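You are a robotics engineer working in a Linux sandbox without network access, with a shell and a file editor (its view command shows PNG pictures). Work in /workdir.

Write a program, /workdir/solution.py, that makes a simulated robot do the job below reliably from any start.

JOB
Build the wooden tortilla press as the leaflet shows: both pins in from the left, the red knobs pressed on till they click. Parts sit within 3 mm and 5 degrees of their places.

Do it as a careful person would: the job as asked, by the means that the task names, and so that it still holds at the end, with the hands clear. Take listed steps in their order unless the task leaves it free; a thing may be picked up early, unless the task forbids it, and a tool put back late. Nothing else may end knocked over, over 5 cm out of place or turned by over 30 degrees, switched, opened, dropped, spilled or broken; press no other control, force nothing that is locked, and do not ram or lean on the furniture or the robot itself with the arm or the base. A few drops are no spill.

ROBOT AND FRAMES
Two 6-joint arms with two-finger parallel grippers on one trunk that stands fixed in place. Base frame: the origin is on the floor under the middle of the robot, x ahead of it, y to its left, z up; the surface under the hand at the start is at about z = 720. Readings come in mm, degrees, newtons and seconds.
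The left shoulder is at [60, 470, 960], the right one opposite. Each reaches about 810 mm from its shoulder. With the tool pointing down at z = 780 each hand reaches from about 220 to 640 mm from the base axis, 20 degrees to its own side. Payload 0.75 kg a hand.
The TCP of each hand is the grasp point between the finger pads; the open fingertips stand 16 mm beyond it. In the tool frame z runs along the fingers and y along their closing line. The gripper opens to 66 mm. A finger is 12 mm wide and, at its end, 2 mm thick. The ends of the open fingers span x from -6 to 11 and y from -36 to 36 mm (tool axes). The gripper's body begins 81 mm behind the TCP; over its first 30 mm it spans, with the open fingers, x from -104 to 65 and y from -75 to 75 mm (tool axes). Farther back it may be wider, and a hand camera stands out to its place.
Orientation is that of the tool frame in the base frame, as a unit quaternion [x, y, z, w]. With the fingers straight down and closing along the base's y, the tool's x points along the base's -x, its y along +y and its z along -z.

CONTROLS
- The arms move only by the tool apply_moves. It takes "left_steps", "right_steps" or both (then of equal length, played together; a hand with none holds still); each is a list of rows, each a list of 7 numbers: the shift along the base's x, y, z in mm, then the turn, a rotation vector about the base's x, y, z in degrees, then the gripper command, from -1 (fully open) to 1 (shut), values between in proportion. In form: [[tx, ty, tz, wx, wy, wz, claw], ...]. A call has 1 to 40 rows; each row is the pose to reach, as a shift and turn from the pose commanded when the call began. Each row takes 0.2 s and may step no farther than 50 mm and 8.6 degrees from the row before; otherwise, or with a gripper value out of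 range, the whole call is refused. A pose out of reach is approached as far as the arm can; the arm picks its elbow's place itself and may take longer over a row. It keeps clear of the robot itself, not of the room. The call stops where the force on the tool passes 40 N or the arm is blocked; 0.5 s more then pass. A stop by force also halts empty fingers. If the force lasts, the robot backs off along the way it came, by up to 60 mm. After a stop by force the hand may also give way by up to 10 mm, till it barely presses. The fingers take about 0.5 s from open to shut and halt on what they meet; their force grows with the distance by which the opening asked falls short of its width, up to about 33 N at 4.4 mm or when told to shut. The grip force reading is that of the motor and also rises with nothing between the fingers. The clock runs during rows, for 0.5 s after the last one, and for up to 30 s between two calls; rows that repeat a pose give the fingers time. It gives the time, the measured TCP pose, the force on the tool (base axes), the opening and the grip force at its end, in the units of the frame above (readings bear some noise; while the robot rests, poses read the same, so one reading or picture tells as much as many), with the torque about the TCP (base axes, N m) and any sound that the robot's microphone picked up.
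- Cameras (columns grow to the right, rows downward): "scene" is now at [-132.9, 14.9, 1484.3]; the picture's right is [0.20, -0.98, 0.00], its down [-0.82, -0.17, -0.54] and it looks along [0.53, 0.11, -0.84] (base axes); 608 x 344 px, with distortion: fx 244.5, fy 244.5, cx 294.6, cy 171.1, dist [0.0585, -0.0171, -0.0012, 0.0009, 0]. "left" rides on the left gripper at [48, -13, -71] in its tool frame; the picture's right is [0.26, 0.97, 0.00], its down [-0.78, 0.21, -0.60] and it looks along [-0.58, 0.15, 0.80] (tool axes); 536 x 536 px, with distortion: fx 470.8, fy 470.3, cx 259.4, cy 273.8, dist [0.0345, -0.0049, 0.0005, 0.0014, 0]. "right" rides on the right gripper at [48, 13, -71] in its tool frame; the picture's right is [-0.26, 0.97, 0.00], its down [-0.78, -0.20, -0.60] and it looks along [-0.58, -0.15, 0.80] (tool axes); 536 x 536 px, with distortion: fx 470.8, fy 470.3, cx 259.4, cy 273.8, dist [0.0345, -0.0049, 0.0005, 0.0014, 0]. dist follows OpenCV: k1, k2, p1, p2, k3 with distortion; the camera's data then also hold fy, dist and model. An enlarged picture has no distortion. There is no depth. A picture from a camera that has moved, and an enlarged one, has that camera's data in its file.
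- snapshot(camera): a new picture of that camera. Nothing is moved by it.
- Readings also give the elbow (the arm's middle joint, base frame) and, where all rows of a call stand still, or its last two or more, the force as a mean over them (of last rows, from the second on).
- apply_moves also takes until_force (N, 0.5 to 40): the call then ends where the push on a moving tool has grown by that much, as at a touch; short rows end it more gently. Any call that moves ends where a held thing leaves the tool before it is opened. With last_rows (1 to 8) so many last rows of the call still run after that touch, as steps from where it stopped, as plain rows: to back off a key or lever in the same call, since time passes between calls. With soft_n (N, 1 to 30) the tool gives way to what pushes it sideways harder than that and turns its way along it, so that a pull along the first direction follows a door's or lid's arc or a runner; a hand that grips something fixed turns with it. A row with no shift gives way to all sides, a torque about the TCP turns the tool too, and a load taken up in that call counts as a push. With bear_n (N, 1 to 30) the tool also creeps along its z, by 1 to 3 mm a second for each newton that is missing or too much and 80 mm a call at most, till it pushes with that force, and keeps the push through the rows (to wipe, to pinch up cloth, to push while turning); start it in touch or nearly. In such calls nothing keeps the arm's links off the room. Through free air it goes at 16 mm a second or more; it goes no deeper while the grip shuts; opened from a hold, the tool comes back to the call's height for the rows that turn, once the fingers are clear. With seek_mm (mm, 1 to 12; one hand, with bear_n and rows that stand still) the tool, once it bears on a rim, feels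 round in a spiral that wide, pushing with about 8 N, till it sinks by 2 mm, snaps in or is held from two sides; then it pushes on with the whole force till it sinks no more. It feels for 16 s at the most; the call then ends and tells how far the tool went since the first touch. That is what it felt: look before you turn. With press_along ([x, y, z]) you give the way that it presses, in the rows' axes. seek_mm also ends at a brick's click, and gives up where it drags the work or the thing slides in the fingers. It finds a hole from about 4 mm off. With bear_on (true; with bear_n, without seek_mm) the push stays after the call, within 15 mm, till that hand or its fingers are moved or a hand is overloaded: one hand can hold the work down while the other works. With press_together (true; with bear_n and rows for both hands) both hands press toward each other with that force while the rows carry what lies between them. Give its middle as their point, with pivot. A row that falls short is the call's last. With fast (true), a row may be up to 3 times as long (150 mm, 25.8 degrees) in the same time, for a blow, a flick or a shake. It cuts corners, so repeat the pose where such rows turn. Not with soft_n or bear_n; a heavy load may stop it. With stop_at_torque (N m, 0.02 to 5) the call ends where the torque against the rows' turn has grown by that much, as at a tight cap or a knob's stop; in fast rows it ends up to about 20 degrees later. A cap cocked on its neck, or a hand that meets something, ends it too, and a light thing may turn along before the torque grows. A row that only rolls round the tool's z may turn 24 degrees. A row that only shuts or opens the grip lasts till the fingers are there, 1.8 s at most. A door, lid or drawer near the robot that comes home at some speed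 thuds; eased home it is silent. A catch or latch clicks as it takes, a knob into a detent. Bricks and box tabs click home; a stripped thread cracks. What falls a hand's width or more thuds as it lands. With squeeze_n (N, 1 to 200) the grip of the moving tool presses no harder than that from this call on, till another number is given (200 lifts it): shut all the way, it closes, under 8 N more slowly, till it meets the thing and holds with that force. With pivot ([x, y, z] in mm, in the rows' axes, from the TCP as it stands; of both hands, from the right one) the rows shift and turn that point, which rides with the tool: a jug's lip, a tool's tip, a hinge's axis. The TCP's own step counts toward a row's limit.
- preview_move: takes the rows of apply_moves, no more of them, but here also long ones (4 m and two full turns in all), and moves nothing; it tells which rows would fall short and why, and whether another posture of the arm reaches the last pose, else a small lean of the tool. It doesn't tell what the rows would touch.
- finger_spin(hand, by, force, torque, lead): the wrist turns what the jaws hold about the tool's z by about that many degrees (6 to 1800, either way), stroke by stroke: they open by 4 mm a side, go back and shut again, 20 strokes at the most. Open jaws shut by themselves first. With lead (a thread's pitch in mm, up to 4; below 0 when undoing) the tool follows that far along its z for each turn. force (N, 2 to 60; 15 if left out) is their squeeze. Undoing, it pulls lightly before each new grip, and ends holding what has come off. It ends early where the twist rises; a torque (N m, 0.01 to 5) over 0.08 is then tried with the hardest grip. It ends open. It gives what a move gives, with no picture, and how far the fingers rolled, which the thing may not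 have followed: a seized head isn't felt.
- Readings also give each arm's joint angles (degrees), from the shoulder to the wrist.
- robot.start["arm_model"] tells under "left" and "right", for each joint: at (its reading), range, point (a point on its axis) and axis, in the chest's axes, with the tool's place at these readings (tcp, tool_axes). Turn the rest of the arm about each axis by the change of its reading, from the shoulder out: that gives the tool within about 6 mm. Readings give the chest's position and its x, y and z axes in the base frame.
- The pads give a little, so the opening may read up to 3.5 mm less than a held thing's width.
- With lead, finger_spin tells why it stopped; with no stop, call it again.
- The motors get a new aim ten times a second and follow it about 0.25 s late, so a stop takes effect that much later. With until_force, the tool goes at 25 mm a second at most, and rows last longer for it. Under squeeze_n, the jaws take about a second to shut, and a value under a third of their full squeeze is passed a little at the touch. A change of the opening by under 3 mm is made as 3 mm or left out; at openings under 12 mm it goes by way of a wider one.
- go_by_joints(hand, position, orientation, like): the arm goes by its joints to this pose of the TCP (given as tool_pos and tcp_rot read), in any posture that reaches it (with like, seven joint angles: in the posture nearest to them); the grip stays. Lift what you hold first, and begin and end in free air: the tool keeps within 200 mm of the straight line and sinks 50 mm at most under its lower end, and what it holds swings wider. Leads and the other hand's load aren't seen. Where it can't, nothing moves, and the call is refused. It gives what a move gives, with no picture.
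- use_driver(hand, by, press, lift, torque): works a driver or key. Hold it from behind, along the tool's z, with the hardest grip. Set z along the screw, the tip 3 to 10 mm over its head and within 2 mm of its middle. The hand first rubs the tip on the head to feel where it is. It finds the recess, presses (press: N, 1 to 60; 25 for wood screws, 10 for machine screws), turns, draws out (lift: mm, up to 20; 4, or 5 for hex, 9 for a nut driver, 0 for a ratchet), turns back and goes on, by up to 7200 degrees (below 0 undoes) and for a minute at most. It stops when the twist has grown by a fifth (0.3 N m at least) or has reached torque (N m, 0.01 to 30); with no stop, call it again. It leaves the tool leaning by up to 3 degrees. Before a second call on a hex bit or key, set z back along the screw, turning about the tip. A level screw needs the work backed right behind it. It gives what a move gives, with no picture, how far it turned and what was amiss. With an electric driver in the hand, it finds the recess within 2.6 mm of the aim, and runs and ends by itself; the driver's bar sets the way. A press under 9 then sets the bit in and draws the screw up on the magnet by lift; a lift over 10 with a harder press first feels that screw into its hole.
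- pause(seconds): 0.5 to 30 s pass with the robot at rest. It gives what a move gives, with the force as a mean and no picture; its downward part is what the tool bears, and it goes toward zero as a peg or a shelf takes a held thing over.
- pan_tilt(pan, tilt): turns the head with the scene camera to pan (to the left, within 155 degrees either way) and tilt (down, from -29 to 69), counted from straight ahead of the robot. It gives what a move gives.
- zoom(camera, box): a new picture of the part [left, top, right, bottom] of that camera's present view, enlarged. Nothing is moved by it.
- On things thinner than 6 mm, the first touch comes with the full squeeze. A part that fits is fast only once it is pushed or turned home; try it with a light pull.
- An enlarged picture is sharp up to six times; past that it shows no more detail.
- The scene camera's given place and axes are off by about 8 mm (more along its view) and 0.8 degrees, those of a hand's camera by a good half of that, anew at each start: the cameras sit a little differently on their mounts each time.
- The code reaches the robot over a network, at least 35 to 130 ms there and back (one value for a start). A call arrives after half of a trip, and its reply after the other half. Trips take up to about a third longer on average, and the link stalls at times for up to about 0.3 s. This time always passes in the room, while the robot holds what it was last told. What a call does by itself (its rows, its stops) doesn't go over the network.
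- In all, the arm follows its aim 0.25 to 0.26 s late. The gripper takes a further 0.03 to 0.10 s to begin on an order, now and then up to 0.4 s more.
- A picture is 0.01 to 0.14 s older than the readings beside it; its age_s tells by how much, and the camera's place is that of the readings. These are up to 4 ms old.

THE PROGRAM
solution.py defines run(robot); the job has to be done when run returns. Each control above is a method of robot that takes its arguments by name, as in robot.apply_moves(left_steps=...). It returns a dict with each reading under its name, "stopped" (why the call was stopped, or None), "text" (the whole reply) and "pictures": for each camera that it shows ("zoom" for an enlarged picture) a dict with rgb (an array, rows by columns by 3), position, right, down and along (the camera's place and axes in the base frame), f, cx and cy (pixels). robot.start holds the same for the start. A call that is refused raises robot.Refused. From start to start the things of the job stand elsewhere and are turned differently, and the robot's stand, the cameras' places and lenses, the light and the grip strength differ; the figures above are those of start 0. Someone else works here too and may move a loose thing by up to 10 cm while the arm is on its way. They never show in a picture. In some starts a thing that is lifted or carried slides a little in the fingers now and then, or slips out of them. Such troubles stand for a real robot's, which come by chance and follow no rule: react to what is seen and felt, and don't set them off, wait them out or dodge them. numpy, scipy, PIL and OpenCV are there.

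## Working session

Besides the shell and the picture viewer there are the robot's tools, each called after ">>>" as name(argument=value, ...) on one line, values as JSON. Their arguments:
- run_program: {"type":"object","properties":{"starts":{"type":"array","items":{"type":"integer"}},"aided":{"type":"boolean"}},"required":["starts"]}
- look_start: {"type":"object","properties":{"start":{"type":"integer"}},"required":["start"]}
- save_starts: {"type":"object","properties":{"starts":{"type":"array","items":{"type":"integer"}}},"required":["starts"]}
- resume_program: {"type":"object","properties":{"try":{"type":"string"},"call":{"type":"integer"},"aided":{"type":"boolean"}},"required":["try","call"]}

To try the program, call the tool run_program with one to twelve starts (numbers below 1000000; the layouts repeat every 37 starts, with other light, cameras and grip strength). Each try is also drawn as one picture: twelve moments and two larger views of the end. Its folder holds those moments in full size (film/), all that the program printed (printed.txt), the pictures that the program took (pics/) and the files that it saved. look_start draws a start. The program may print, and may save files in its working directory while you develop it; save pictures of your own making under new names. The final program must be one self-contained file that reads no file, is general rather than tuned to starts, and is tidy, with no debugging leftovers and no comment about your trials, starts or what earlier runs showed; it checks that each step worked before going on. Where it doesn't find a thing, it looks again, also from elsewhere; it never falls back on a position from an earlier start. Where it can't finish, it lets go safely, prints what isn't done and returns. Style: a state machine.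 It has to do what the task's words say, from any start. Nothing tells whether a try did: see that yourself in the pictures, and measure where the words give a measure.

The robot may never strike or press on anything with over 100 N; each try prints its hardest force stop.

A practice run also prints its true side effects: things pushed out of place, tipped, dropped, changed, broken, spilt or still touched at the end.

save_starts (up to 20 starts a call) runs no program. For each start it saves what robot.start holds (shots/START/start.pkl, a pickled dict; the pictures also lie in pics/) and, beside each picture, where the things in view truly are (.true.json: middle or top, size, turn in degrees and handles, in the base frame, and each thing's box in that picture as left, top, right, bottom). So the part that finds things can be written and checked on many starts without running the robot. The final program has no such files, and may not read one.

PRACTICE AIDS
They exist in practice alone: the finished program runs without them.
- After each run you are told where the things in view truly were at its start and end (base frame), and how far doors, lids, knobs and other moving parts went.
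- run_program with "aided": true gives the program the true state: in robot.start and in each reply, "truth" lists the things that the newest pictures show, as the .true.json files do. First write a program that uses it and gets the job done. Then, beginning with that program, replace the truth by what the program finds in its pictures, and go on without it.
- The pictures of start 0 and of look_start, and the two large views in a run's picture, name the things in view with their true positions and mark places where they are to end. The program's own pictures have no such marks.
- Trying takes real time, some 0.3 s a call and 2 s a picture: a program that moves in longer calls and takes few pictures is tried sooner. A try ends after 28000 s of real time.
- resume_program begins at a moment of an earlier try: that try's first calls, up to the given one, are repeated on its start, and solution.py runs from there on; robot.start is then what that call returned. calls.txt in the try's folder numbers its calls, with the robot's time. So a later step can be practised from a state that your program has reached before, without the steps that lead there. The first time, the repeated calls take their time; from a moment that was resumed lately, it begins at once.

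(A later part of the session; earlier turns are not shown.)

```bash
cd /workdir; cat src/f_bench.py src/g_grasps.py
```

```text
# ------------------------------------------------------------------------------------------------ the things on the table

def turns_about(axis, count):
    return [pose(turn=axis * 360 * k / count) for k in range(count)]


# The rotations that leave a part looking the same, and the directions in a part that can point up when it rests.
SYMMETRIES = {"block": turns_about(Z, 2), "post": turns_about(Z, 2), "lid": [pose()], "lever": turns_about(X, 2), "base": [pose()],
              "bar": [A @ B for A in turns_about(Z, 2) for B in turns_about(X, 2)], "pin": turns_about(Y, 24), "knob": turns_about(Y, 24)}
UPWARD = {"block": [Z, X, Y, -Z], "post": [Z, X, Y, -Z], "lid": [Z], "lever": [Z, Y], "bar": [Z, Y], "base": [Z],
          "pin": [unit(Z + Y / 14), -Y], "knob": [Z, Y, -Y]}


def resting_poses(kind, up, step):
    """A part at rest on z = 0 with its middle over the origin, in all headings that look different."""
    shape, axis = SHAPES[kind], np.cross(up, Z)
    T = pose(turn=(unit(axis) if axis.any() else X) * np.arccos(up[2]) / DEGREE)
    T[:3, 3] = -np.r_[carry(T, shape.middle)[:2], carry(T, shape.skin)[:, 2].min()]
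    period = 360 / sum(np.allclose(carry(S, up), up) for S in SYMMETRIES[kind])
    return [pose(turn=heading * Z) @ T for heading in np.linspace(0, period, int(np.ceil(period / step)), endpoint=False)]


def mismatch(kind, A, B):
    """The distance between the middles of a part at two poses, and the least angle between them."""
    middle = SHAPES[kind].middle
    angles = [np.arccos(np.clip((np.trace((inv(A) @ B @ S)[:3, :3]) - 1) / 2, -1, 1)) for S in SYMMETRIES[kind]]
    if kind in ("pin", "knob"):
        angles = [np.arccos(np.clip(A[:3, 1] @ B[:3, 1], -1, 1))]
    return length(carry(A, middle) - carry(B, middle)), min(angles) / DEGREE


def resting_base(along):
    """The pose of the base, in the board's axes, when its middle is drawn out to `along`.

    It rides on the near brackets with its far edge on the board, and then tips till its near edge is on the table.
    """
    if along > -1.2:
        return pose((along, 0, BASE_THICKNESS))
    tilts = -(BRACKET_HEIGHT + BOARD_THICKNESS) / max(-11 - along, 134), BRACKET_HEIGHT / max(241 + along, 129)
    tilt = np.interp(along, (-145, -112), tilts)
    return pose((along, 0, BRACKET_HEIGHT - (along + 126) * tilt), tilt / DEGREE * Y) @ pose(BASE_THICKNESS * Z)


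class Bench:
    """The board, the base and the loose parts, and the search for them."""

    def __init__(self, rig):
        self.belief = belief = rig.belief
        self.rig, self.room = rig, rig.room
        self.board = belief.add(Body("board", rig.room, pose((560, 0, TABLE_Z + BOARD_THICKNESS))), spread((45, 45, 3), (0.2, 0.2, 2)))
        self.base = belief.add(Body("base", self.board, pose(BASE_THICKNESS * Z)), spread((0.8, 0.8, 0.1), (0.05, 0.05, 0.4)))
        self.scenery = [belief.add(Body(kind, self.board)) for kind in ("leaflet", "shirt")]
        self.parts = [belief.add(Body(kind, self.board), spread(1, 1)) for kind, places in STOCK.items() for _ in places or [None]]
        for part in self.parts:
            part.known = False

    @property
    def things(self):
        return [body for body in (self.board, self.base, *self.parts) if body.known]

    @property
    def base_ends(self):
        """The middles of the base's near and far lower edge, in the board's axes."""
        return carry(self.base.local, [(-120, 0, -BASE_THICKNESS), (120, 0, -BASE_THICKNESS)])

    @property
    def along(self):
        return self.base_ends[:, 0].mean()

    def floors(self, spots):
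        """The points over these spots on which a thing could rest."""
        origins, depth = np.c_[spots, np.full(len(spots), TABLE_Z + 200)], np.full(len(spots), 205.0)
        for body in self.things:
            if body.root is self.room:
                back = inv(body.pose)
                depth = np.minimum(depth, SHAPES[body.kind].cast(carry(back, origins), -back[:3, 2]))
        return origins - np.outer(depth, Z)

    def guesses(self, kind, search, centre, radius):
        """Poses in which a part could rest near a point, the most likely first."""
        step, found = 1.6 * search.coarse, []
        spots = self.floors(grid(centre[:2] - radius, centre[:2] + radius, step))
        inner = list(PATCHES[kind].values())[0].mean(axis=0)
        for up in UPWARD[kind]:
            poses = resting_poses(kind, up, step / SHAPES[kind].size / DEGREE)
            for T in poses:
                if T is poses[0] or length(inner - SHAPES[kind].middle) > 12:
                    shifts = spots[search.tinted(kind, spots + carry(T, inner))]
                if len(shifts):
                    merit = search.rate(kind, T, shifts)[0]
                    found += [(merit[i], shifted(T, shifts[i])) for i in np.argsort(-merit)[:4]]
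        return [T for merit, T in sorted(found, key=lambda guess: -guess[0]) if merit > 0.05]

    def overlaps(self, body, T):
        shape = SHAPES[body.kind]
        core = carry(T, (shape.skin + shape.middle) / 2)
        return any(SHAPES[other.kind].gap(carry(inv(other.pose), core)) < 0 for other in self.things if other not in (self.board, body))

    def choose(self, body, views, guesses, parent, least):
        """Tries guesses (pose, deviations, their frame) and keeps the best one whose merit for each view is at least `least`."""
        belief, judge = self.belief, Search(self.belief, views, [body], 1.2)
        saved, best = belief.save(), (0.0, None)
        for T, deviations, frame in guesses:
            belief.put(body, parent, T, deviations, frame)
            counts = np.array(list(belief.fit(views, [body]).values())).reshape(-1, 2)
            merit, seen = (value[0] for value in judge.rate(body.kind, body.pose, np.zeros((1, 3))))
            merit += (counts[:, 0] @ counts[:, 1] / max(counts[:, 0].sum(), 1) - 0.6) * seen
            if merit > max(best[0], least * seen) and seen > 0.3 and not self.overlaps(body, body.pose):
                best = (merit, belief.save())
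            belief.restore(saved)
        belief.restore(best[1] or saved)
        for view in views:
            view.pose = view.camera.pose
        return best[1] is not None

    def find_in_stock(self, part, views):
        places = [self.board.pose @ pose(place) for place in STOCK[part.kind]]
        guesses = [(T, spread((0.8, 0.8, 0.3), (0.6, 0.6, 1.5)), T) for T in places if not self.overlaps(part, T)]
        return bool(guesses) and self.choose(part, views, guesses, self.board, 0.45)

    def find(self, part, views, centre, radius):
        """Searches the views for a part that is not known at present, and tells whether it was found."""
        shape = SHAPES[part.kind]
        coarse, tilt, guesses = max(3.0, shape.size / 14), 4 if part.kind == "bar" else 1.5, []
        for T in self.guesses(part.kind, Search(self.belief, views, (), coarse), centre, radius):
            new = all(distance > 3 * coarse or angle > 25 for distance, angle in (mismatch(part.kind, T, other) for other, _, _ in guesses))
            if new and not self.overlaps(part, T):
                guesses.append((T, spread((coarse, coarse, 0.6 * tilt), (tilt, tilt, 6)), pose(carry(T, shape.middle))))
            if len(guesses) == 7:
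                break
        return self.choose(part, views, guesses, self.board, 0.4)

    def find_base(self, views):
        """Searches the views for the base along the whole track on which it is drawn out."""
        search = Search(self.belief, views, [body for body in self.things if body.rides_on(self.base)], 5.0)
        asides, guesses = grid((0, -24, 0), (0, 24, 0), 6), []
        for along, yaw in itertools.product(range(-240, 1, 6), range(-9, 10, 3)):
            T = self.board.pose @ resting_base(along) @ pose(turn=yaw * Z)
            merit = search.rate("base", T, asides)[0]
            guesses.append((merit.max(), shifted(T, asides[merit.argmax()])))
        saved = self.belief.save()
        for _, T in sorted(guesses, key=lambda guess: -guess[0])[:4]:
            self.belief.put(self.base, self.board, T, spread((4, 4, 2), (1, 2.5, 2)))
            if self.rig.look(views, self.things).get(self.base, 0) > 0.6:
                return True
            self.belief.restore(saved)
        return False

    def find_in_hand(self, arm, views):
        """Searches the views for a part that has slid or swung in the fingers."""
        part, pads = arm.held, arm.pose @ pose(8 * Z)
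        guesses = [(pads @ pose(slide * Z, swing * Y) @ inv(pads) @ part.pose, spread((4, 0.5, 4), (1, 7, 1)), pads)
                   for slide in (0, 10) for swing in (0, 16, -16, 34, -34)]
        return self.choose(part, views, guesses, arm.tool, 0.3)


# ------------------------------------------------------------------------------------------------ planning grasps

# Where a part can be pinched: the closing axis, the width, the point between the pads, and how poor a hold that is.
GRIPS = {"block": [(X, 32, (0, 0, 28), 0), (Y, 22, (0, 0, 28), 0.5), (Z, 58, (0, 0, 15), 3)],
         "post": [(X, 32, (0, 0, 52), 0), (Y, 30, (0, 0, 48), 0.3)],
         "lid": [(Y, 40, (-11, 0, 29), 0)],
         "bar": [(Y, 32, (0, 0, 0), 0), (Y, 32, (22, 0, 0), 1.5), (Z, 14, (0, 0, 0), 1)],
         "lever": [(Y, 24, (0, 0, 0), 0), (Z, 24, (0, 0, 0), 1)],
         "pin": [(X, 22, (0, 8, 0), 0), (X, 10, (0, -25, 0), 2)],
         "knob": [(X, 22, (0, -10, 0), 0), (Y, 19, (0, -9.5, 0), 2)]}
# A loose part may be met a little askew, so that the jaws turn it as they shut: the tool's turn, and its cost.
SKEWS = [(0 * Z, 0), *((sign * turn, cost) for turn, cost in ((15 * Z, 2.5), (30 * Z, 6), (10 * X, 4)) for sign in (1, -1))]
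LIFTS = [40 * Z, 18 * Z]


class Grasp:
    """The tool's pose in a part's axes, the width between the pads, and how poor a hold it is."""

    def __init__(self, T, width, cost=0.0, family=None):
        self.pose, self.width, self.cost, self.family = T, width, cost, family


@functools.cache
def grasps(kind):
    found = []
    for (across, width, point, cost), sign, angle in itertools.product(GRIPS[kind], (1, -1), range(0, 360, 15)):
        T, along = pose(point), carry(pose(turn=angle * across), np.roll(across, 1))
        T[:3, :3] = np.c_[np.cross(sign * across, along), sign * across, along]
        family = len(found)
        found += [Grasp(T @ pose(depth * Z - FINGERTIP), width, cost + (11 - depth) / 5, family) for depth in (11, 8, 5.5, 3.5, 1.5)]
    return found


def standoff(kind, T):
    """How far the tool, at the pose T in a part's axes, has to draw back for the fingers to be well clear of the part."""
    points = carry(inv(T), SHAPES[kind].skin)
    return max(35.0, FINGERTIP[2] + 12 - points[np.abs(points[:, 0] - FINGERTIP[0]) < 20, 2].min(initial=0))


class Stance(NamedTuple):
    """An arm at a part: the part's pose, the tool's pose, and how wide the jaws can open there."""
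    cost: float
    arm: Arm
    grasp: Grasp
    part: np.ndarray
    tool: np.ndarray
    opening: float

    @property
    def price(self):
        return self.cost + self.grasp.cost


class Planner:
    """Finds grasps that suit a part both where it lies and where it has to go."""

    def __init__(self, rig, bench, part):
        self.bench, self.kind = bench, part.kind
        self.clutter = rig.clutter([part, *(arm.tool for arm in rig.arms)])
        self.itself = Cluster([(part.kind, np.eye(4))])

    @staticmethod
    def effort(arm, T, offsets):
        lean = np.arccos(np.clip(-T[2, 2], -1, 1)) / DEGREE
        if lean > 72 or (strain := arm.strain(T)) == np.inf:
            return np.inf
        return (strain + arm.strain(shifted(T, offsets[0]))) / 2 + (lean / 50) ** 2

    def stance(self, arm, grasp, T, offsets, skews=SKEWS[:1], least=1.8):
        """The best way to have the part at the pose T, or at one that looks the same, and to carry it by the offsets."""
        options, best = [], None
        for S, (turn, penalty) in itertools.product(SYMMETRIES[self.kind], skews):
            askew = grasp.pose @ pose(10 * Z, turn) @ pose(-10 * Z)
            options.append((penalty + self.effort(arm, T @ S @ askew, offsets), T @ S, askew))
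        for cost, part, askew in sorted(options, key=lambda option: option[0])[:8]:
            tool, back = part @ askew, standoff(self.kind, askew)
            if cost >= (best.cost if best else np.inf) or arm.strain(tool @ pose(-back * Z)) == np.inf:
                continue
            for play in (14, 8) if np.allclose(askew, grasp.pose) else (30, 20):
                opening = min(grasp.width + play, WIDE_OPEN)
                opened, shut = empty_hand(arm.name, opening), empty_hand(arm.name, grasp.width)
                checks = [(self.clutter, opened, tool), (self.itself, opened, askew),
                          *((self.clutter, opened, tool @ pose(-share * back * Z)) for share in (0.4, 1)),
                          *((self.clutter, shut, shifted(tool, offset)) for offset in offsets)]
                room = 30.0
                for cluster, hand, where in checks:
                    room = min(room, cluster.clearance(hand, where)) if room >= least else room
                total = cost + 0.6 * max(6 - room, 0)
                if room >= least and total < (best.cost if best else np.inf):
                    best = Stance(total, arm, grasp, part, tool, opening)
        return best

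    def stances(self, arms, T, offsets, skews=SKEWS[:1]):
        found = (self.stance(arm, grasp, T, offsets, skews) for arm in arms for grasp in grasps(self.kind))
        return {(stance.arm, stance.grasp): stance for stance in found if stance}

    @staticmethod
    def blindness(stance, nose, way):
        """How badly the hand's camera sees the part's nose go in."""
        camera = stance.tool @ stance.arm.camera.local
        sight = unit(carry(stance.part, nose) - camera[:3, 3])
        return 2 * max(abs(sight @ way) - 0.6, 0) + 1.5 * (sight @ camera[:3, 2] < 0.87)

    def direct(self, picks, places, nose, way):
        """The cost and the stance at the pick of the best grasp that serves at both ends."""
        options = [(pick.price + places[key].cost + self.blindness(places[key], nose, way), pick)
                   for key, pick in picks.items() if key in places]
        return min(options, key=lambda option: option[0], default=(np.inf, None))

    def rests(self):
        """Poses on free spots of the table in which the part could wait for another grasp."""
        for x, y in ((350, 190), (350, -190), (340, 330), (340, -330)):
            for up in UPWARD[self.kind]:
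                for T in resting_poses(self.kind, up, 30):
                    T = shifted(T, (x, y + self.bench.board.at[1], self.bench.board.at[2] - BOARD_THICKNESS))
                    if self.clutter.clearance(self.itself, shifted(T, 12 * Z)) > 10:
                        yield T

    def staged(self, picks, places):
        """The best way by a rest on the table: its cost, the stance at the pick and the stance at the rest."""
        def families(stances):
            found = {}
            for stance in sorted(stances, key=lambda stance: stance.price):
                found.setdefault((stance.arm, stance.grasp.family), []).append(stance)
            return list(found.values())[:24]

        def legs(groups, T):
            variants = [T @ S for S in SYMMETRIES[self.kind][::max(1, len(SYMMETRIES[self.kind]) // 8)]]
            efforts = [min(self.effort(group[0].arm, V @ group[0].grasp.pose, LIFTS) for V in variants) for group in groups]
            return sorted(((group[0].price + effort, group) for group, effort in zip(groups, efforts)), key=lambda leg: leg[0])

        def checked(options, T):
            for stance in (stance for cost, group in options[:8] if cost < np.inf for stance in group):
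                if rest := self.stance(stance.arm, stance.grasp, T, LIFTS):
                    return stance.price + rest.cost, stance, rest
            return np.inf, None, None

        picks, places, best = families(picks), families(places), (np.inf, None, None)
        options = [(T, first, legs(places, T)) for T in self.rests() if picks and (first := legs(picks, T))[0][0] < np.inf]
        for T, first, second in sorted(options, key=lambda option: option[1][0][0] + option[2][0][0] if places else option[1][0][0]):
            if first[0][0] + (second[0][0] if places else 0) >= best[0]:
                break
            cost, pick, rest = checked(first, T)
            cost += (checked(second, T)[0] if places else 0) + (carry(T, SHAPES[self.kind].middle)[2] - TABLE_Z) / 20
            best = min(best, (cost, pick, rest), key=lambda option: option[0])
        return best


def touching(rig, arm, body, point, way, ahead=0 * X):
    """A tool pose in which the shut fingers touch a body near a point, ready to push along `way` and to go on by `ahead`."""
    hand, target = empty_hand(arm.name, 0), Cluster([(body.kind, body.pose)])
    clutter, options, best = rig.clutter([arm.tool for arm in rig.arms], but=body), [], (np.inf, None)
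    for heading, lean, roll in itertools.product(range(0, 360, 15), (10, 14, 18, 24, 32, 45, 58), range(0, 360, 15)):
        rotation = pointing(heading, lean, roll)
        T = shifted(rotation, point - carry(rotation, FINGERTIP))
        if (square := rotation[:3, 2] @ way) > -0.13 and (strain := arm.strain(T)) < np.inf:
            options.append(((strain + arm.strain(shifted(T, ahead))) / 2 + 4 * (1 - square), T))
    for cost, T in sorted(options, key=lambda option: option[0]):
        if cost >= best[0]:
            break
        back = 0.0
        while back < 15 and (gap := target.clearance(hand, shifted(T, -back * way))) < -0.2:
            back -= gap
        T = shifted(T, -back * way)
        room = clutter.clearance(hand, T)
        if back < 15 and room > 0.5 and clutter.clearance(hand, shifted(T, -6 * way)) > -1:
            best = min(best, (cost + back / 4 + 0.6 * max(8 - room, 0), T), key=lambda option: option[0])
    if best[1] is None:
        raise Trouble(f"the {arm.name} fingers cannot get at the {body.kind}")
    return best[1]
```

```bash
cd /workdir; cat src/a_geometry.py src/b_shapes.py
```

```text
"""Builds the wooden tortilla press.

Every part has an edge model that is fitted to the pictures of the head and hand cameras. One Kalman filter
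holds the poses of the parts together with the errors of the arms and cameras, so each picture also calibrates
the robot. The far end of the base is beyond a square grasp, so the base is drawn out of its brackets for the
work and slid home afterwards. The job itself is the state machine in the class Job.

Lengths are in mm, angles in degrees, and poses are 4 x 4 matrices.
"""
import enum
import functools
import itertools
from typing import NamedTuple

import cv2
import numpy as np
from scipy.spatial.transform import Rotation

# ------------------------------------------------------------------------------------------------ poses

X, Y, Z = AXES = np.eye(3)
DEGREE = np.pi / 180


def pose(at=(0, 0, 0), turn=(0, 0, 0)):
    """The pose with this origin and this rotation vector."""
    T = np.eye(4)
    T[:3, :3] = cv2.Rodrigues(np.asarray(turn, float) * DEGREE)[0]
    T[:3, 3] = at
    return T


def turned(*turns):
    """The rotation made of these rotation vectors, each in the axes that the ones before it leave."""
    T = np.eye(4)
    for turn in turns:
        T = T @ pose(turn=turn)
    return T


def inv(T):
    back = np.eye(4)
    back[:3, :3] = T[:3, :3].T
    back[:3, 3] = -T[:3, 3] @ T[:3, :3]
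    return back


def carry(T, points):
    return np.asarray(points, float) @ T[:3, :3].T + T[:3, 3]


def shifted(T, by):
    moved = T.copy()
    moved[:3, 3] += by
    return moved


def turn_of(T):
    return Rotation.from_matrix(T[:3, :3]).as_rotvec() / DEGREE


def length(v):
    return np.sqrt(np.sum(np.square(v), axis=-1))


def unit(v):
    return v / (length(v)[..., None] + 1e-12)


def apart(A, B):
    """Distance and angle between two poses."""
    return length(A[:3, 3] - B[:3, 3]), length(turn_of(inv(A) @ B))


def blend(A, B, share):
    T = A @ pose(turn=share * turn_of(inv(A) @ B))
    T[:3, 3] += share * (B[:3, 3] - A[:3, 3])
    return T


def twist_map(T):
    """Maps a small shift and turn in the axes of T to a twist (mm, rad) about the world's origin."""
    R = T[:3, :3]
    return np.block([[R, np.cross(T[:3, 3], R.T).T * DEGREE], [np.zeros((3, 3)), R * DEGREE]])


# ------------------------------------------------------------------------------------------------ arm kinematics

SIDES = {"left": 1, "right": -1}
UPPER_ARM, ELBOW_SET, FOREARM, HAND = 305.9, 78.77, 300.0, 199.7
JOINT_LOW = np.array([-175, -104, 2, -175, -105, -175])
JOINT_HIGH = np.array([175, 70, 178, 175, 126, 175])
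FLANGE = pose(turn=90 * Y)


def shoulder(side):
    return np.array([60.0, 470.0 * side, 960.0])


def links(side, q):
    """The frames of the six joints, the joints' axes and the tool's pose."""
    steps = ((shoulder(side), -side * Z, q[0]), (0 * X, Y, q[1] - ELBOW_SET), (UPPER_ARM * X, Y, q[2] + ELBOW_SET - 90),
             (FOREARM * X, -side * X, q[3]), (0 * X, Y, q[4]), (0 * X, -side * X, q[5]))
    T, frames, axes = np.eye(4), [], []
    for at, axis, angle in steps:
        T = T @ pose(at, axis * angle)
        frames.append(T)
        axes.append(T[:3, :3] @ axis)
    return np.array(frames), np.array(axes), T @ pose(HAND * X) @ FLANGE


def forward(side, q):
    return links(side, q)[2]


def jacobian(side, q, point):
    """The shift (mm) of a point that rides on the tool, and the tool's turn, for each degree of each joint."""
    frames, axes, _ = links(side, q)
    return np.vstack([np.cross(axes, point - frames[:, :3, 3]).T * DEGREE, axes.T])


def wrist_reach(side, T):
    return length(T[:3, 3] - HAND * T[:3, 2] - shoulder(side))


def inverse(side, T, like=None):
    """Joint angles for a tool pose, with the wrist bent down or as in `like`; None if it is out of reach."""
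    wrist = T[:3, 3] - HAND * T[:3, 2] - shoulder(side)
    span = length(wrist)
    if not 100 < span < UPPER_ARM + FOREARM - 0.01:
        return None
    heading = np.arctan2(wrist[1], wrist[0]) / DEGREE
    rise = (np.arcsin(wrist[2] / span) + np.arccos((UPPER_ARM**2 + span**2 - FOREARM**2) / (2 * UPPER_ARM * span))) / DEGREE
    bend = 180 - np.arccos((UPPER_ARM**2 + FOREARM**2 - span**2) / (2 * UPPER_ARM * FOREARM)) / DEGREE
    M = turned(heading * Z, (bend - rise) * Y)[:3, :3].T @ T[:3, :3] @ FLANGE[:3, :3].T
    roll, pitch, spin = np.array([np.arctan2(M[1, 0], -M[2, 0]), np.arccos(np.clip(M[0, 0], -1, 1)),
                                  np.arctan2(M[0, 1], M[0, 2])]) / DEGREE
    q = np.array([-side * heading, ELBOW_SET - rise, 90 - ELBOW_SET + bend, -side * roll, pitch, -side * spin])
    if like is None:
        return q
    postures = [q, q * [1, 1, 1, 1, -1, 1] + [0, 0, 0, 180, 0, 180]]
    return min((like + (p - like + 180) % 360 - 180 for p in postures), key=lambda p: np.abs(p - like).sum())


def pointing(heading, lean, roll=0):
    """The tool's rotation with the fingers leaning from straight down toward a heading."""
    return turned(heading * Z, (180 - lean) * Y, roll * Z)


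# ------------------------------------------------------------------------------------------------ shapes

class Shape:
    """Samples along a thing's edges, and the convex solids that it is made of.

    A sample has a point, a tangent, the normals of the two faces that meet there and a rounding radius. Samples
    without normals lie on a cylinder's axis and stand for its outline. Drawn lines are samples marked as ridges.
    """

    def __init__(self, step=2.0):
        self.step, self.rows, self.solids, self.corners = step, [], [], []

    def line(self, a, b, face1=0 * X, face2=0 * X, radius=0.0):
        a, b = np.array(a, float), np.array(b, float)
        count = max(2, int(round(length(b - a) / self.step)))
        for share in (np.arange(count) + 0.5) / count:
            self.rows.append([*(a + share * (b - a)), *unit(b - a), *face1, *face2, radius, 0])
        return self

    def solid(self, corners, normals, radius=0.0):
        corners, normals = np.array(corners, float), unit(np.array(normals, float))
        centre = corners.mean(axis=0)
        self.corners += list(corners)
        self.solids.append((normals, (corners @ normals.T).max(axis=0), centre, length(corners - centre).max(), radius))
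        return self

    def bulk(self, low, high, radius=0.0):
        """A box that hides and obstructs, but whose edges are not looked for."""
        return self.solid(list(itertools.product(*zip(low, high))), [*AXES, *-AXES], radius)

    def box(self, low, high, radius=0.0, without=()):
        """A box; `without` names faces, as their normals, whose edges are left out."""
        bounds = {-1: np.array(low, float) + radius, 1: np.array(high, float) - radius}
        for a, u, v in itertools.product(range(3), (-1, 1), (-1, 1)):
            b, c = (a + 1) % 3, (a + 2) % 3
            if not any(u * face[b] > 0 or v * face[c] > 0 for face in without):
                ends = np.zeros((2, 3))
                ends[:, a], ends[:, b], ends[:, c] = (low[a] + 1, high[a] - 1), bounds[u][b], bounds[v][c]
                self.line(*ends, u * AXES[b], v * AXES[c], radius)
        return self.bulk(low, high, radius)

    def rectangle(self, centre, half1, half2, normal):
        corners = [np.add(centre, u * half1 + v * half2) for u, v in ((-1, -1), (1, -1), (1, 1), (-1, 1))]
        for a, b in zip(corners, corners[1:] + corners[:1]):
            self.line(a, b, normal, normal)
        return self

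    def ring(self, centre, normal, radius, rim=False, ridge=False):
        across = np.roll(np.abs(normal), 1)
        count = int(2 * np.pi * radius / (self.step if rim or ridge else 1.0))
        for angle in (np.arange(count) + 0.5) * 2 * np.pi / count:
            out = across * np.cos(angle) + np.cross(normal, across) * np.sin(angle)
            self.rows.append([*np.add(centre, radius * out), *np.cross(normal, out), *normal, *(out if rim else normal), 0, ridge])
        return self

    def cylinder(self, a, b, radius, rims=(True, True)):
        a, b = np.array(a, float), np.array(b, float)
        axis = unit(b - a).round()
        self.line(a, b, radius=radius).line(b, a, radius=radius)
        for end, normal, wanted in zip((a, b), (-axis, axis), rims):
            if wanted:
                self.ring(end, normal, radius, rim=True)
        across, angles = np.roll(np.abs(axis), 1), np.arange(12) * np.pi / 6
        around = np.outer(np.cos(angles), across) + np.outer(np.sin(angles), np.cross(axis, across))
        return self.solid([*(a + radius * around), *(b + radius * around)], [*around, axis, -axis], 0.1 * radius)

    def wedge(self, tip, root):
        """The solid between two quadrangles, with its edges at the tip and along the sides."""
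        tip, root = np.array(tip, float), np.array(root, float)
        corners = np.vstack([tip, root])
        faces = unit(np.cross(np.roll(tip, -1, axis=0) - tip, root - tip))
        faces *= np.sign(np.sum(faces * (tip - corners.mean(axis=0)), axis=1))[:, None]
        for i in range(4):
            self.line(tip[i], root[i], faces[i - 1], faces[i]).line(tip[i], tip[(i + 1) % 4], faces[i], Z)
        return self.solid(corners, [*faces, Z, -Z])

    def finish(self):
        rows = np.array(self.rows, float).reshape(-1, 14)
        self.points, self.tangents, self.face1, self.face2 = np.split(rows[:, :12], 4, axis=1)
        self.radii, self.ridges = rows[:, 12], rows[:, 13] > 0
        self.outward = self.face1 + self.face2
        self.skin = np.vstack([(self.points + unit(self.outward) * self.radii[:, None])[::2], self.corners])
        self.middle = (self.skin.min(axis=0) + self.skin.max(axis=0)) / 2
        self.size = length(self.skin - self.middle).max()
        return self

    def contour(self, eye):
        """Where the edges appear from a viewpoint, and which of them face it."""
        sight = unit(eye - self.points)
        facing1, facing2 = np.sum(sight * self.face1, axis=1), np.sum(sight * self.face2, axis=1)
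        offset = unit(np.cross(self.tangents, sight))
        offset *= np.where(np.sum(offset * self.outward, axis=1) < 0, -1, 1)[:, None]
        inner = (facing1 > 0) & (facing2 > 0)
        offset[inner] = unit(self.outward[inner])
        return self.points + offset * self.radii[:, None], ~self.outward.any(axis=1) | (np.maximum(facing1, facing2) > 0.1)

    def hides(self, eye, points, margin=0.0):
        """Which points are hidden from the viewpoint by the solids, grown by a margin."""
        hidden, rays = np.zeros(len(points), bool), eye - points
        for normals, bounds, centre, size, radius in self.solids:
            share = np.clip(np.sum((centre - points) * rays, axis=1) / np.sum(rays * rays, axis=1), 0, 1)
            near = np.flatnonzero(length(points + share[:, None] * rays - centre) < size + margin)
            if len(near):
                rate = rays[near] @ normals.T
                rate[np.abs(rate) < 1e-9] = 1e-9
                cross = (bounds + margin - 0.1 - 0.45 * radius - points[near] @ normals.T) / rate
                hidden[near] |= np.where(rate > 0, cross, 1).min(axis=1).clip(max=1) > np.where(rate < 0, cross, 0).max(axis=1).clip(min=0)
        return hidden

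    def cast(self, origins, rays):
        """How far along each ray the first solid begins."""
        origins, rays = np.broadcast_arrays(origins, rays)
        depth = np.full(len(rays), np.inf)
        for normals, bounds, centre, size, _ in self.solids:
            near = np.flatnonzero(length(np.cross(rays, centre - origins)) < size)
            rate = rays[near] @ normals.T
            rate[np.abs(rate) < 1e-9] = 1e-9
            cross = (bounds - origins[near] @ normals.T) / rate
            enter, leave = np.where(rate < 0, cross, -np.inf).max(axis=1), np.where(rate > 0, cross, np.inf).min(axis=1)
            hit = (enter < leave) & (enter > 0)
            depth[near[hit]] = np.minimum(depth[near[hit]], enter[hit])
        return depth

    def gap(self, points):
        """About how far the nearest of the points is from the solids; below zero if it is inside."""
        if not len(points):
            return np.inf
        return min((points @ normals.T - bounds).max(axis=1).min() for normals, bounds, *_ in self.solids)


# The board's origin lies on its top under the middle of the base, and the base's in the middle of its own top.
TABLE_Z, BOARD_THICKNESS, BASE_THICKNESS, BRACKET_HEIGHT, TENON = 720.0, 9.0, 28.0, 8.0, 14.0
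FAR_MORTISE, NEAR_MORTISE = np.array([100.0, 31.5, 0.0]), np.array([-100.0, 27.5, 0.0])
BLOCK_HOLE, POST_HOLE, LID_HOLE, LEVER_HOLE = 28.2 * Z, 64.9 * Z, np.array([84.2, 0, 28.2]), -101.0 * X
PIN_LENGTH, PIN_HEAD, KNOB_LENGTH = 98.0, 14.0, 19.0
FINGERTIP, WIDE_OPEN = np.array([2.8, 0.0, 16.0]), 66.0
STOCK = {"lid": [(0.7, -330.3, 0)], "lever": [(1, -195, 12)], "knob": [(40, -125.5, 14), (-40, -125.5, 14)],
         "bar": [], "post": [(-100, 295, 14), (-34, 295, 14)], "block": [(34, 295, 14), (100, 295, 14)],
         "pin": [(40, 226, 16), (-40, 226, 16)]}


def board_shape():
    shape = Shape(5.0).box((-135, -430, -BOARD_THICKNESS), (135, 430, 0), without=[-Z])
    shape.box((-125, 273, 0), (125, 317, 12), without=[-Z])
    shape.bulk((-420, -700, -60), (330, 700, -BOARD_THICKNESS))
    shape.step = 3.0
    for sx, sy in itertools.product((-1, 1), (-1, 1)):
        for x, y in ((121, 56), (91, 86)):
            low, high = np.sort([[sx * x, sy * y, 0], [sx * 131, sy * 96, BRACKET_HEIGHT]], axis=0)
            shape.box(low, high, without=[-Z])
    for x, y, z in STOCK["pin"]:
        for dx, dy in itertools.product((-8.5, 8.5), (-16, -76)):
            shape.bulk((x + dx - 3, y + dy - 3, 0), (x + dx + 3, y + dy + 3, z))
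    for x, y, z in STOCK["knob"]:
        for low, high in (((-14, -21), (-9.5, 2)), ((9.5, -21), (14, 2)), ((-10, -23), (10, -20))):
            shape.bulk((x + low[0], y + low[1], 0), (x + high[0], y + high[1], 8))
    return shape


def base_shape():
    shape = Shape(3.0).box((-120, -85, -BASE_THICKNESS), (120, 85, 0), without=[-Z])
    shape.rectangle((-120.2, 0, -13.6), 60 * Y, 2.9 * Z, -X)
    shape.ring(0.3 * Z, Z, 62, ridge=True).ring(0.3 * Z, Z, 36, ridge=True)
    shape.step = 1.5
    for side in (-1, 1):
        shape.rectangle(FAR_MORTISE * (1, side, 1), 11.5 * X, 6.5 * Y, Z)
        shape.rectangle(NEAR_MORTISE * (1, side, 1), 7.5 * X, 10.5 * Y, Z)
    return shape


def upright_shape(half, height, hole, tenon):
    """A hinge block or lever post, with the origin in the middle of its shoulder."""
    shape = Shape().box((-16, -half, 0), (16, half, height), 1.2)
    shape.box((-tenon[0], -tenon[1], 1.5 - TENON), (*tenon, 0), without=[Z, -Z])
    shape.rectangle(-TENON * Z, (tenon[0] - 1.5) * X, (tenon[1] - 1.5) * Y, -Z)
    return shape.ring(hole + half * Y, Y, 5.7).ring(hole - half * Y, -Y, 5.7)


def lid_shape():
    shape = Shape(3.0).box((-97.5, -85, 0), (66.6, 85, 17.6), 1.7).box((-89.4, -20, 17.6), (97.7, 20, 37.8), 1.7)
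    for x in (-60, 10):
        shape.cylinder((x, 0, 37.8), (x, 0, 47), 3.75, (True, False))
    return shape.ring(LID_HOLE + 20 * Y, Y, 5.5).ring(LID_HOLE - 20 * Y, -Y, 5.5)


def lever_shape():
    shape = Shape(3.0).box((-115, -12, -12), (49.3, 12, 12), 1.9).box((49.3, -12, -12), (115, 12, 12), 5.0, without=[-X])
    return shape.ring(LEVER_HOLE + 12 * Y, Y, 6).ring(LEVER_HOLE - 12 * Y, -Y, 6)


def bar_shape():
    shape = Shape().box((-52, -16, -7), (52, 16, 7), 1.2)
    for x, side in itertools.product((-35, 35), (-1, 1)):
        shape.ring((x, 0, 7 * side), side * Z, 4.55)
    return shape


def pin_shape():
    """The origin is under the head, and the tip points along -y."""
    shape = Shape(1.5).cylinder(0 * Y, PIN_HEAD * Y, 11).cylinder(-86 * Y, 0 * Y, 5, (False, False))
    return shape.cylinder(-95 * Y, -88 * Y, 3, (False, False)).bulk((-1.5, -PIN_LENGTH, -1.5), (1.5, -95, 1.5))


def knob_shape():
    """The origin is in the mouth of the hole, which faces +y."""
    shape = Shape(1.5).cylinder(-16 * Y, 0 * Y, 11).ring(-KNOB_LENGTH * Y, -Y, 8, rim=True).ring(0 * Y, Y, 4.1)
    return shape.bulk((-5.5, -KNOB_LENGTH, -5.5), (5.5, -16, 5.5))


def finger_section(back):
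    """The corners of the finger on the tool's +y side, this far back from its tip, with the jaws shut."""
    low, high, inner, outer = -2.1 - 0.348 * back, 7.7 + 0.215 * back, 0.09 * back, 2.2 + 0.4 * back
    return [(x, y, FINGERTIP[2] - back) for x, y in ((low, inner), (high, inner), (high, outer), (low, outer))]


def knuckle_shape():
    shape = Shape(8.0).wedge(finger_section(50), [(-34, 6, -62), (30, 6, -62), (30, 33, -62), (-34, 33, -62)])
    return shape.box((-34, 6, -81), (30, 33, -62))


def palm_shape(side):
    """The gripper's rail, its motor and wrist, the hand camera and the block opposite it."""
    shape = Shape(12.0).box((-30, -75, -111), (30, 75, -81)).box((-35, -30, -225), (35, 30, -111))
    shape.box((47, -13 * side - 12, -105), (72, -13 * side + 12, -73)).box((-104, -25, -160), (-35, 25, -105))
    return shape


SHAPES = {name: shape.finish() for name, shape in {
    "board": board_shape(), "base": base_shape(), "block": upright_shape(11, 44.2, BLOCK_HOLE, (11, 6)),
    "post": upright_shape(15, 80.2, POST_HOLE, (7, 10)), "lid": lid_shape(), "lever": lever_shape(), "bar": bar_shape(),
    "pin": pin_shape(), "knob": knob_shape(),
    "finger": Shape().wedge(finger_section(0), finger_section(50)), "knuckle": knuckle_shape(),
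    "left": palm_shape(1), "right": palm_shape(-1), "forearm": Shape(15.0).box((-FOREARM, -35, -35), (0, 35, 35)),
    "platform": Shape(15.0).box((-60, -620, 775), (180, 620, 838), without=[-X, -Z]),
    "shirt": Shape(15.0).box((-110, -650, -9), (110, -450, 70)),
    "leaflet": Shape(12.0).wedge([(265, -190, 260), (275, -190, 260), (275, 190, 260), (265, 190, 260)],
                                 [(170, -190, -9), (370, -190, -9), (370, 190, -9), (170, 190, -9)])}.items()}
```

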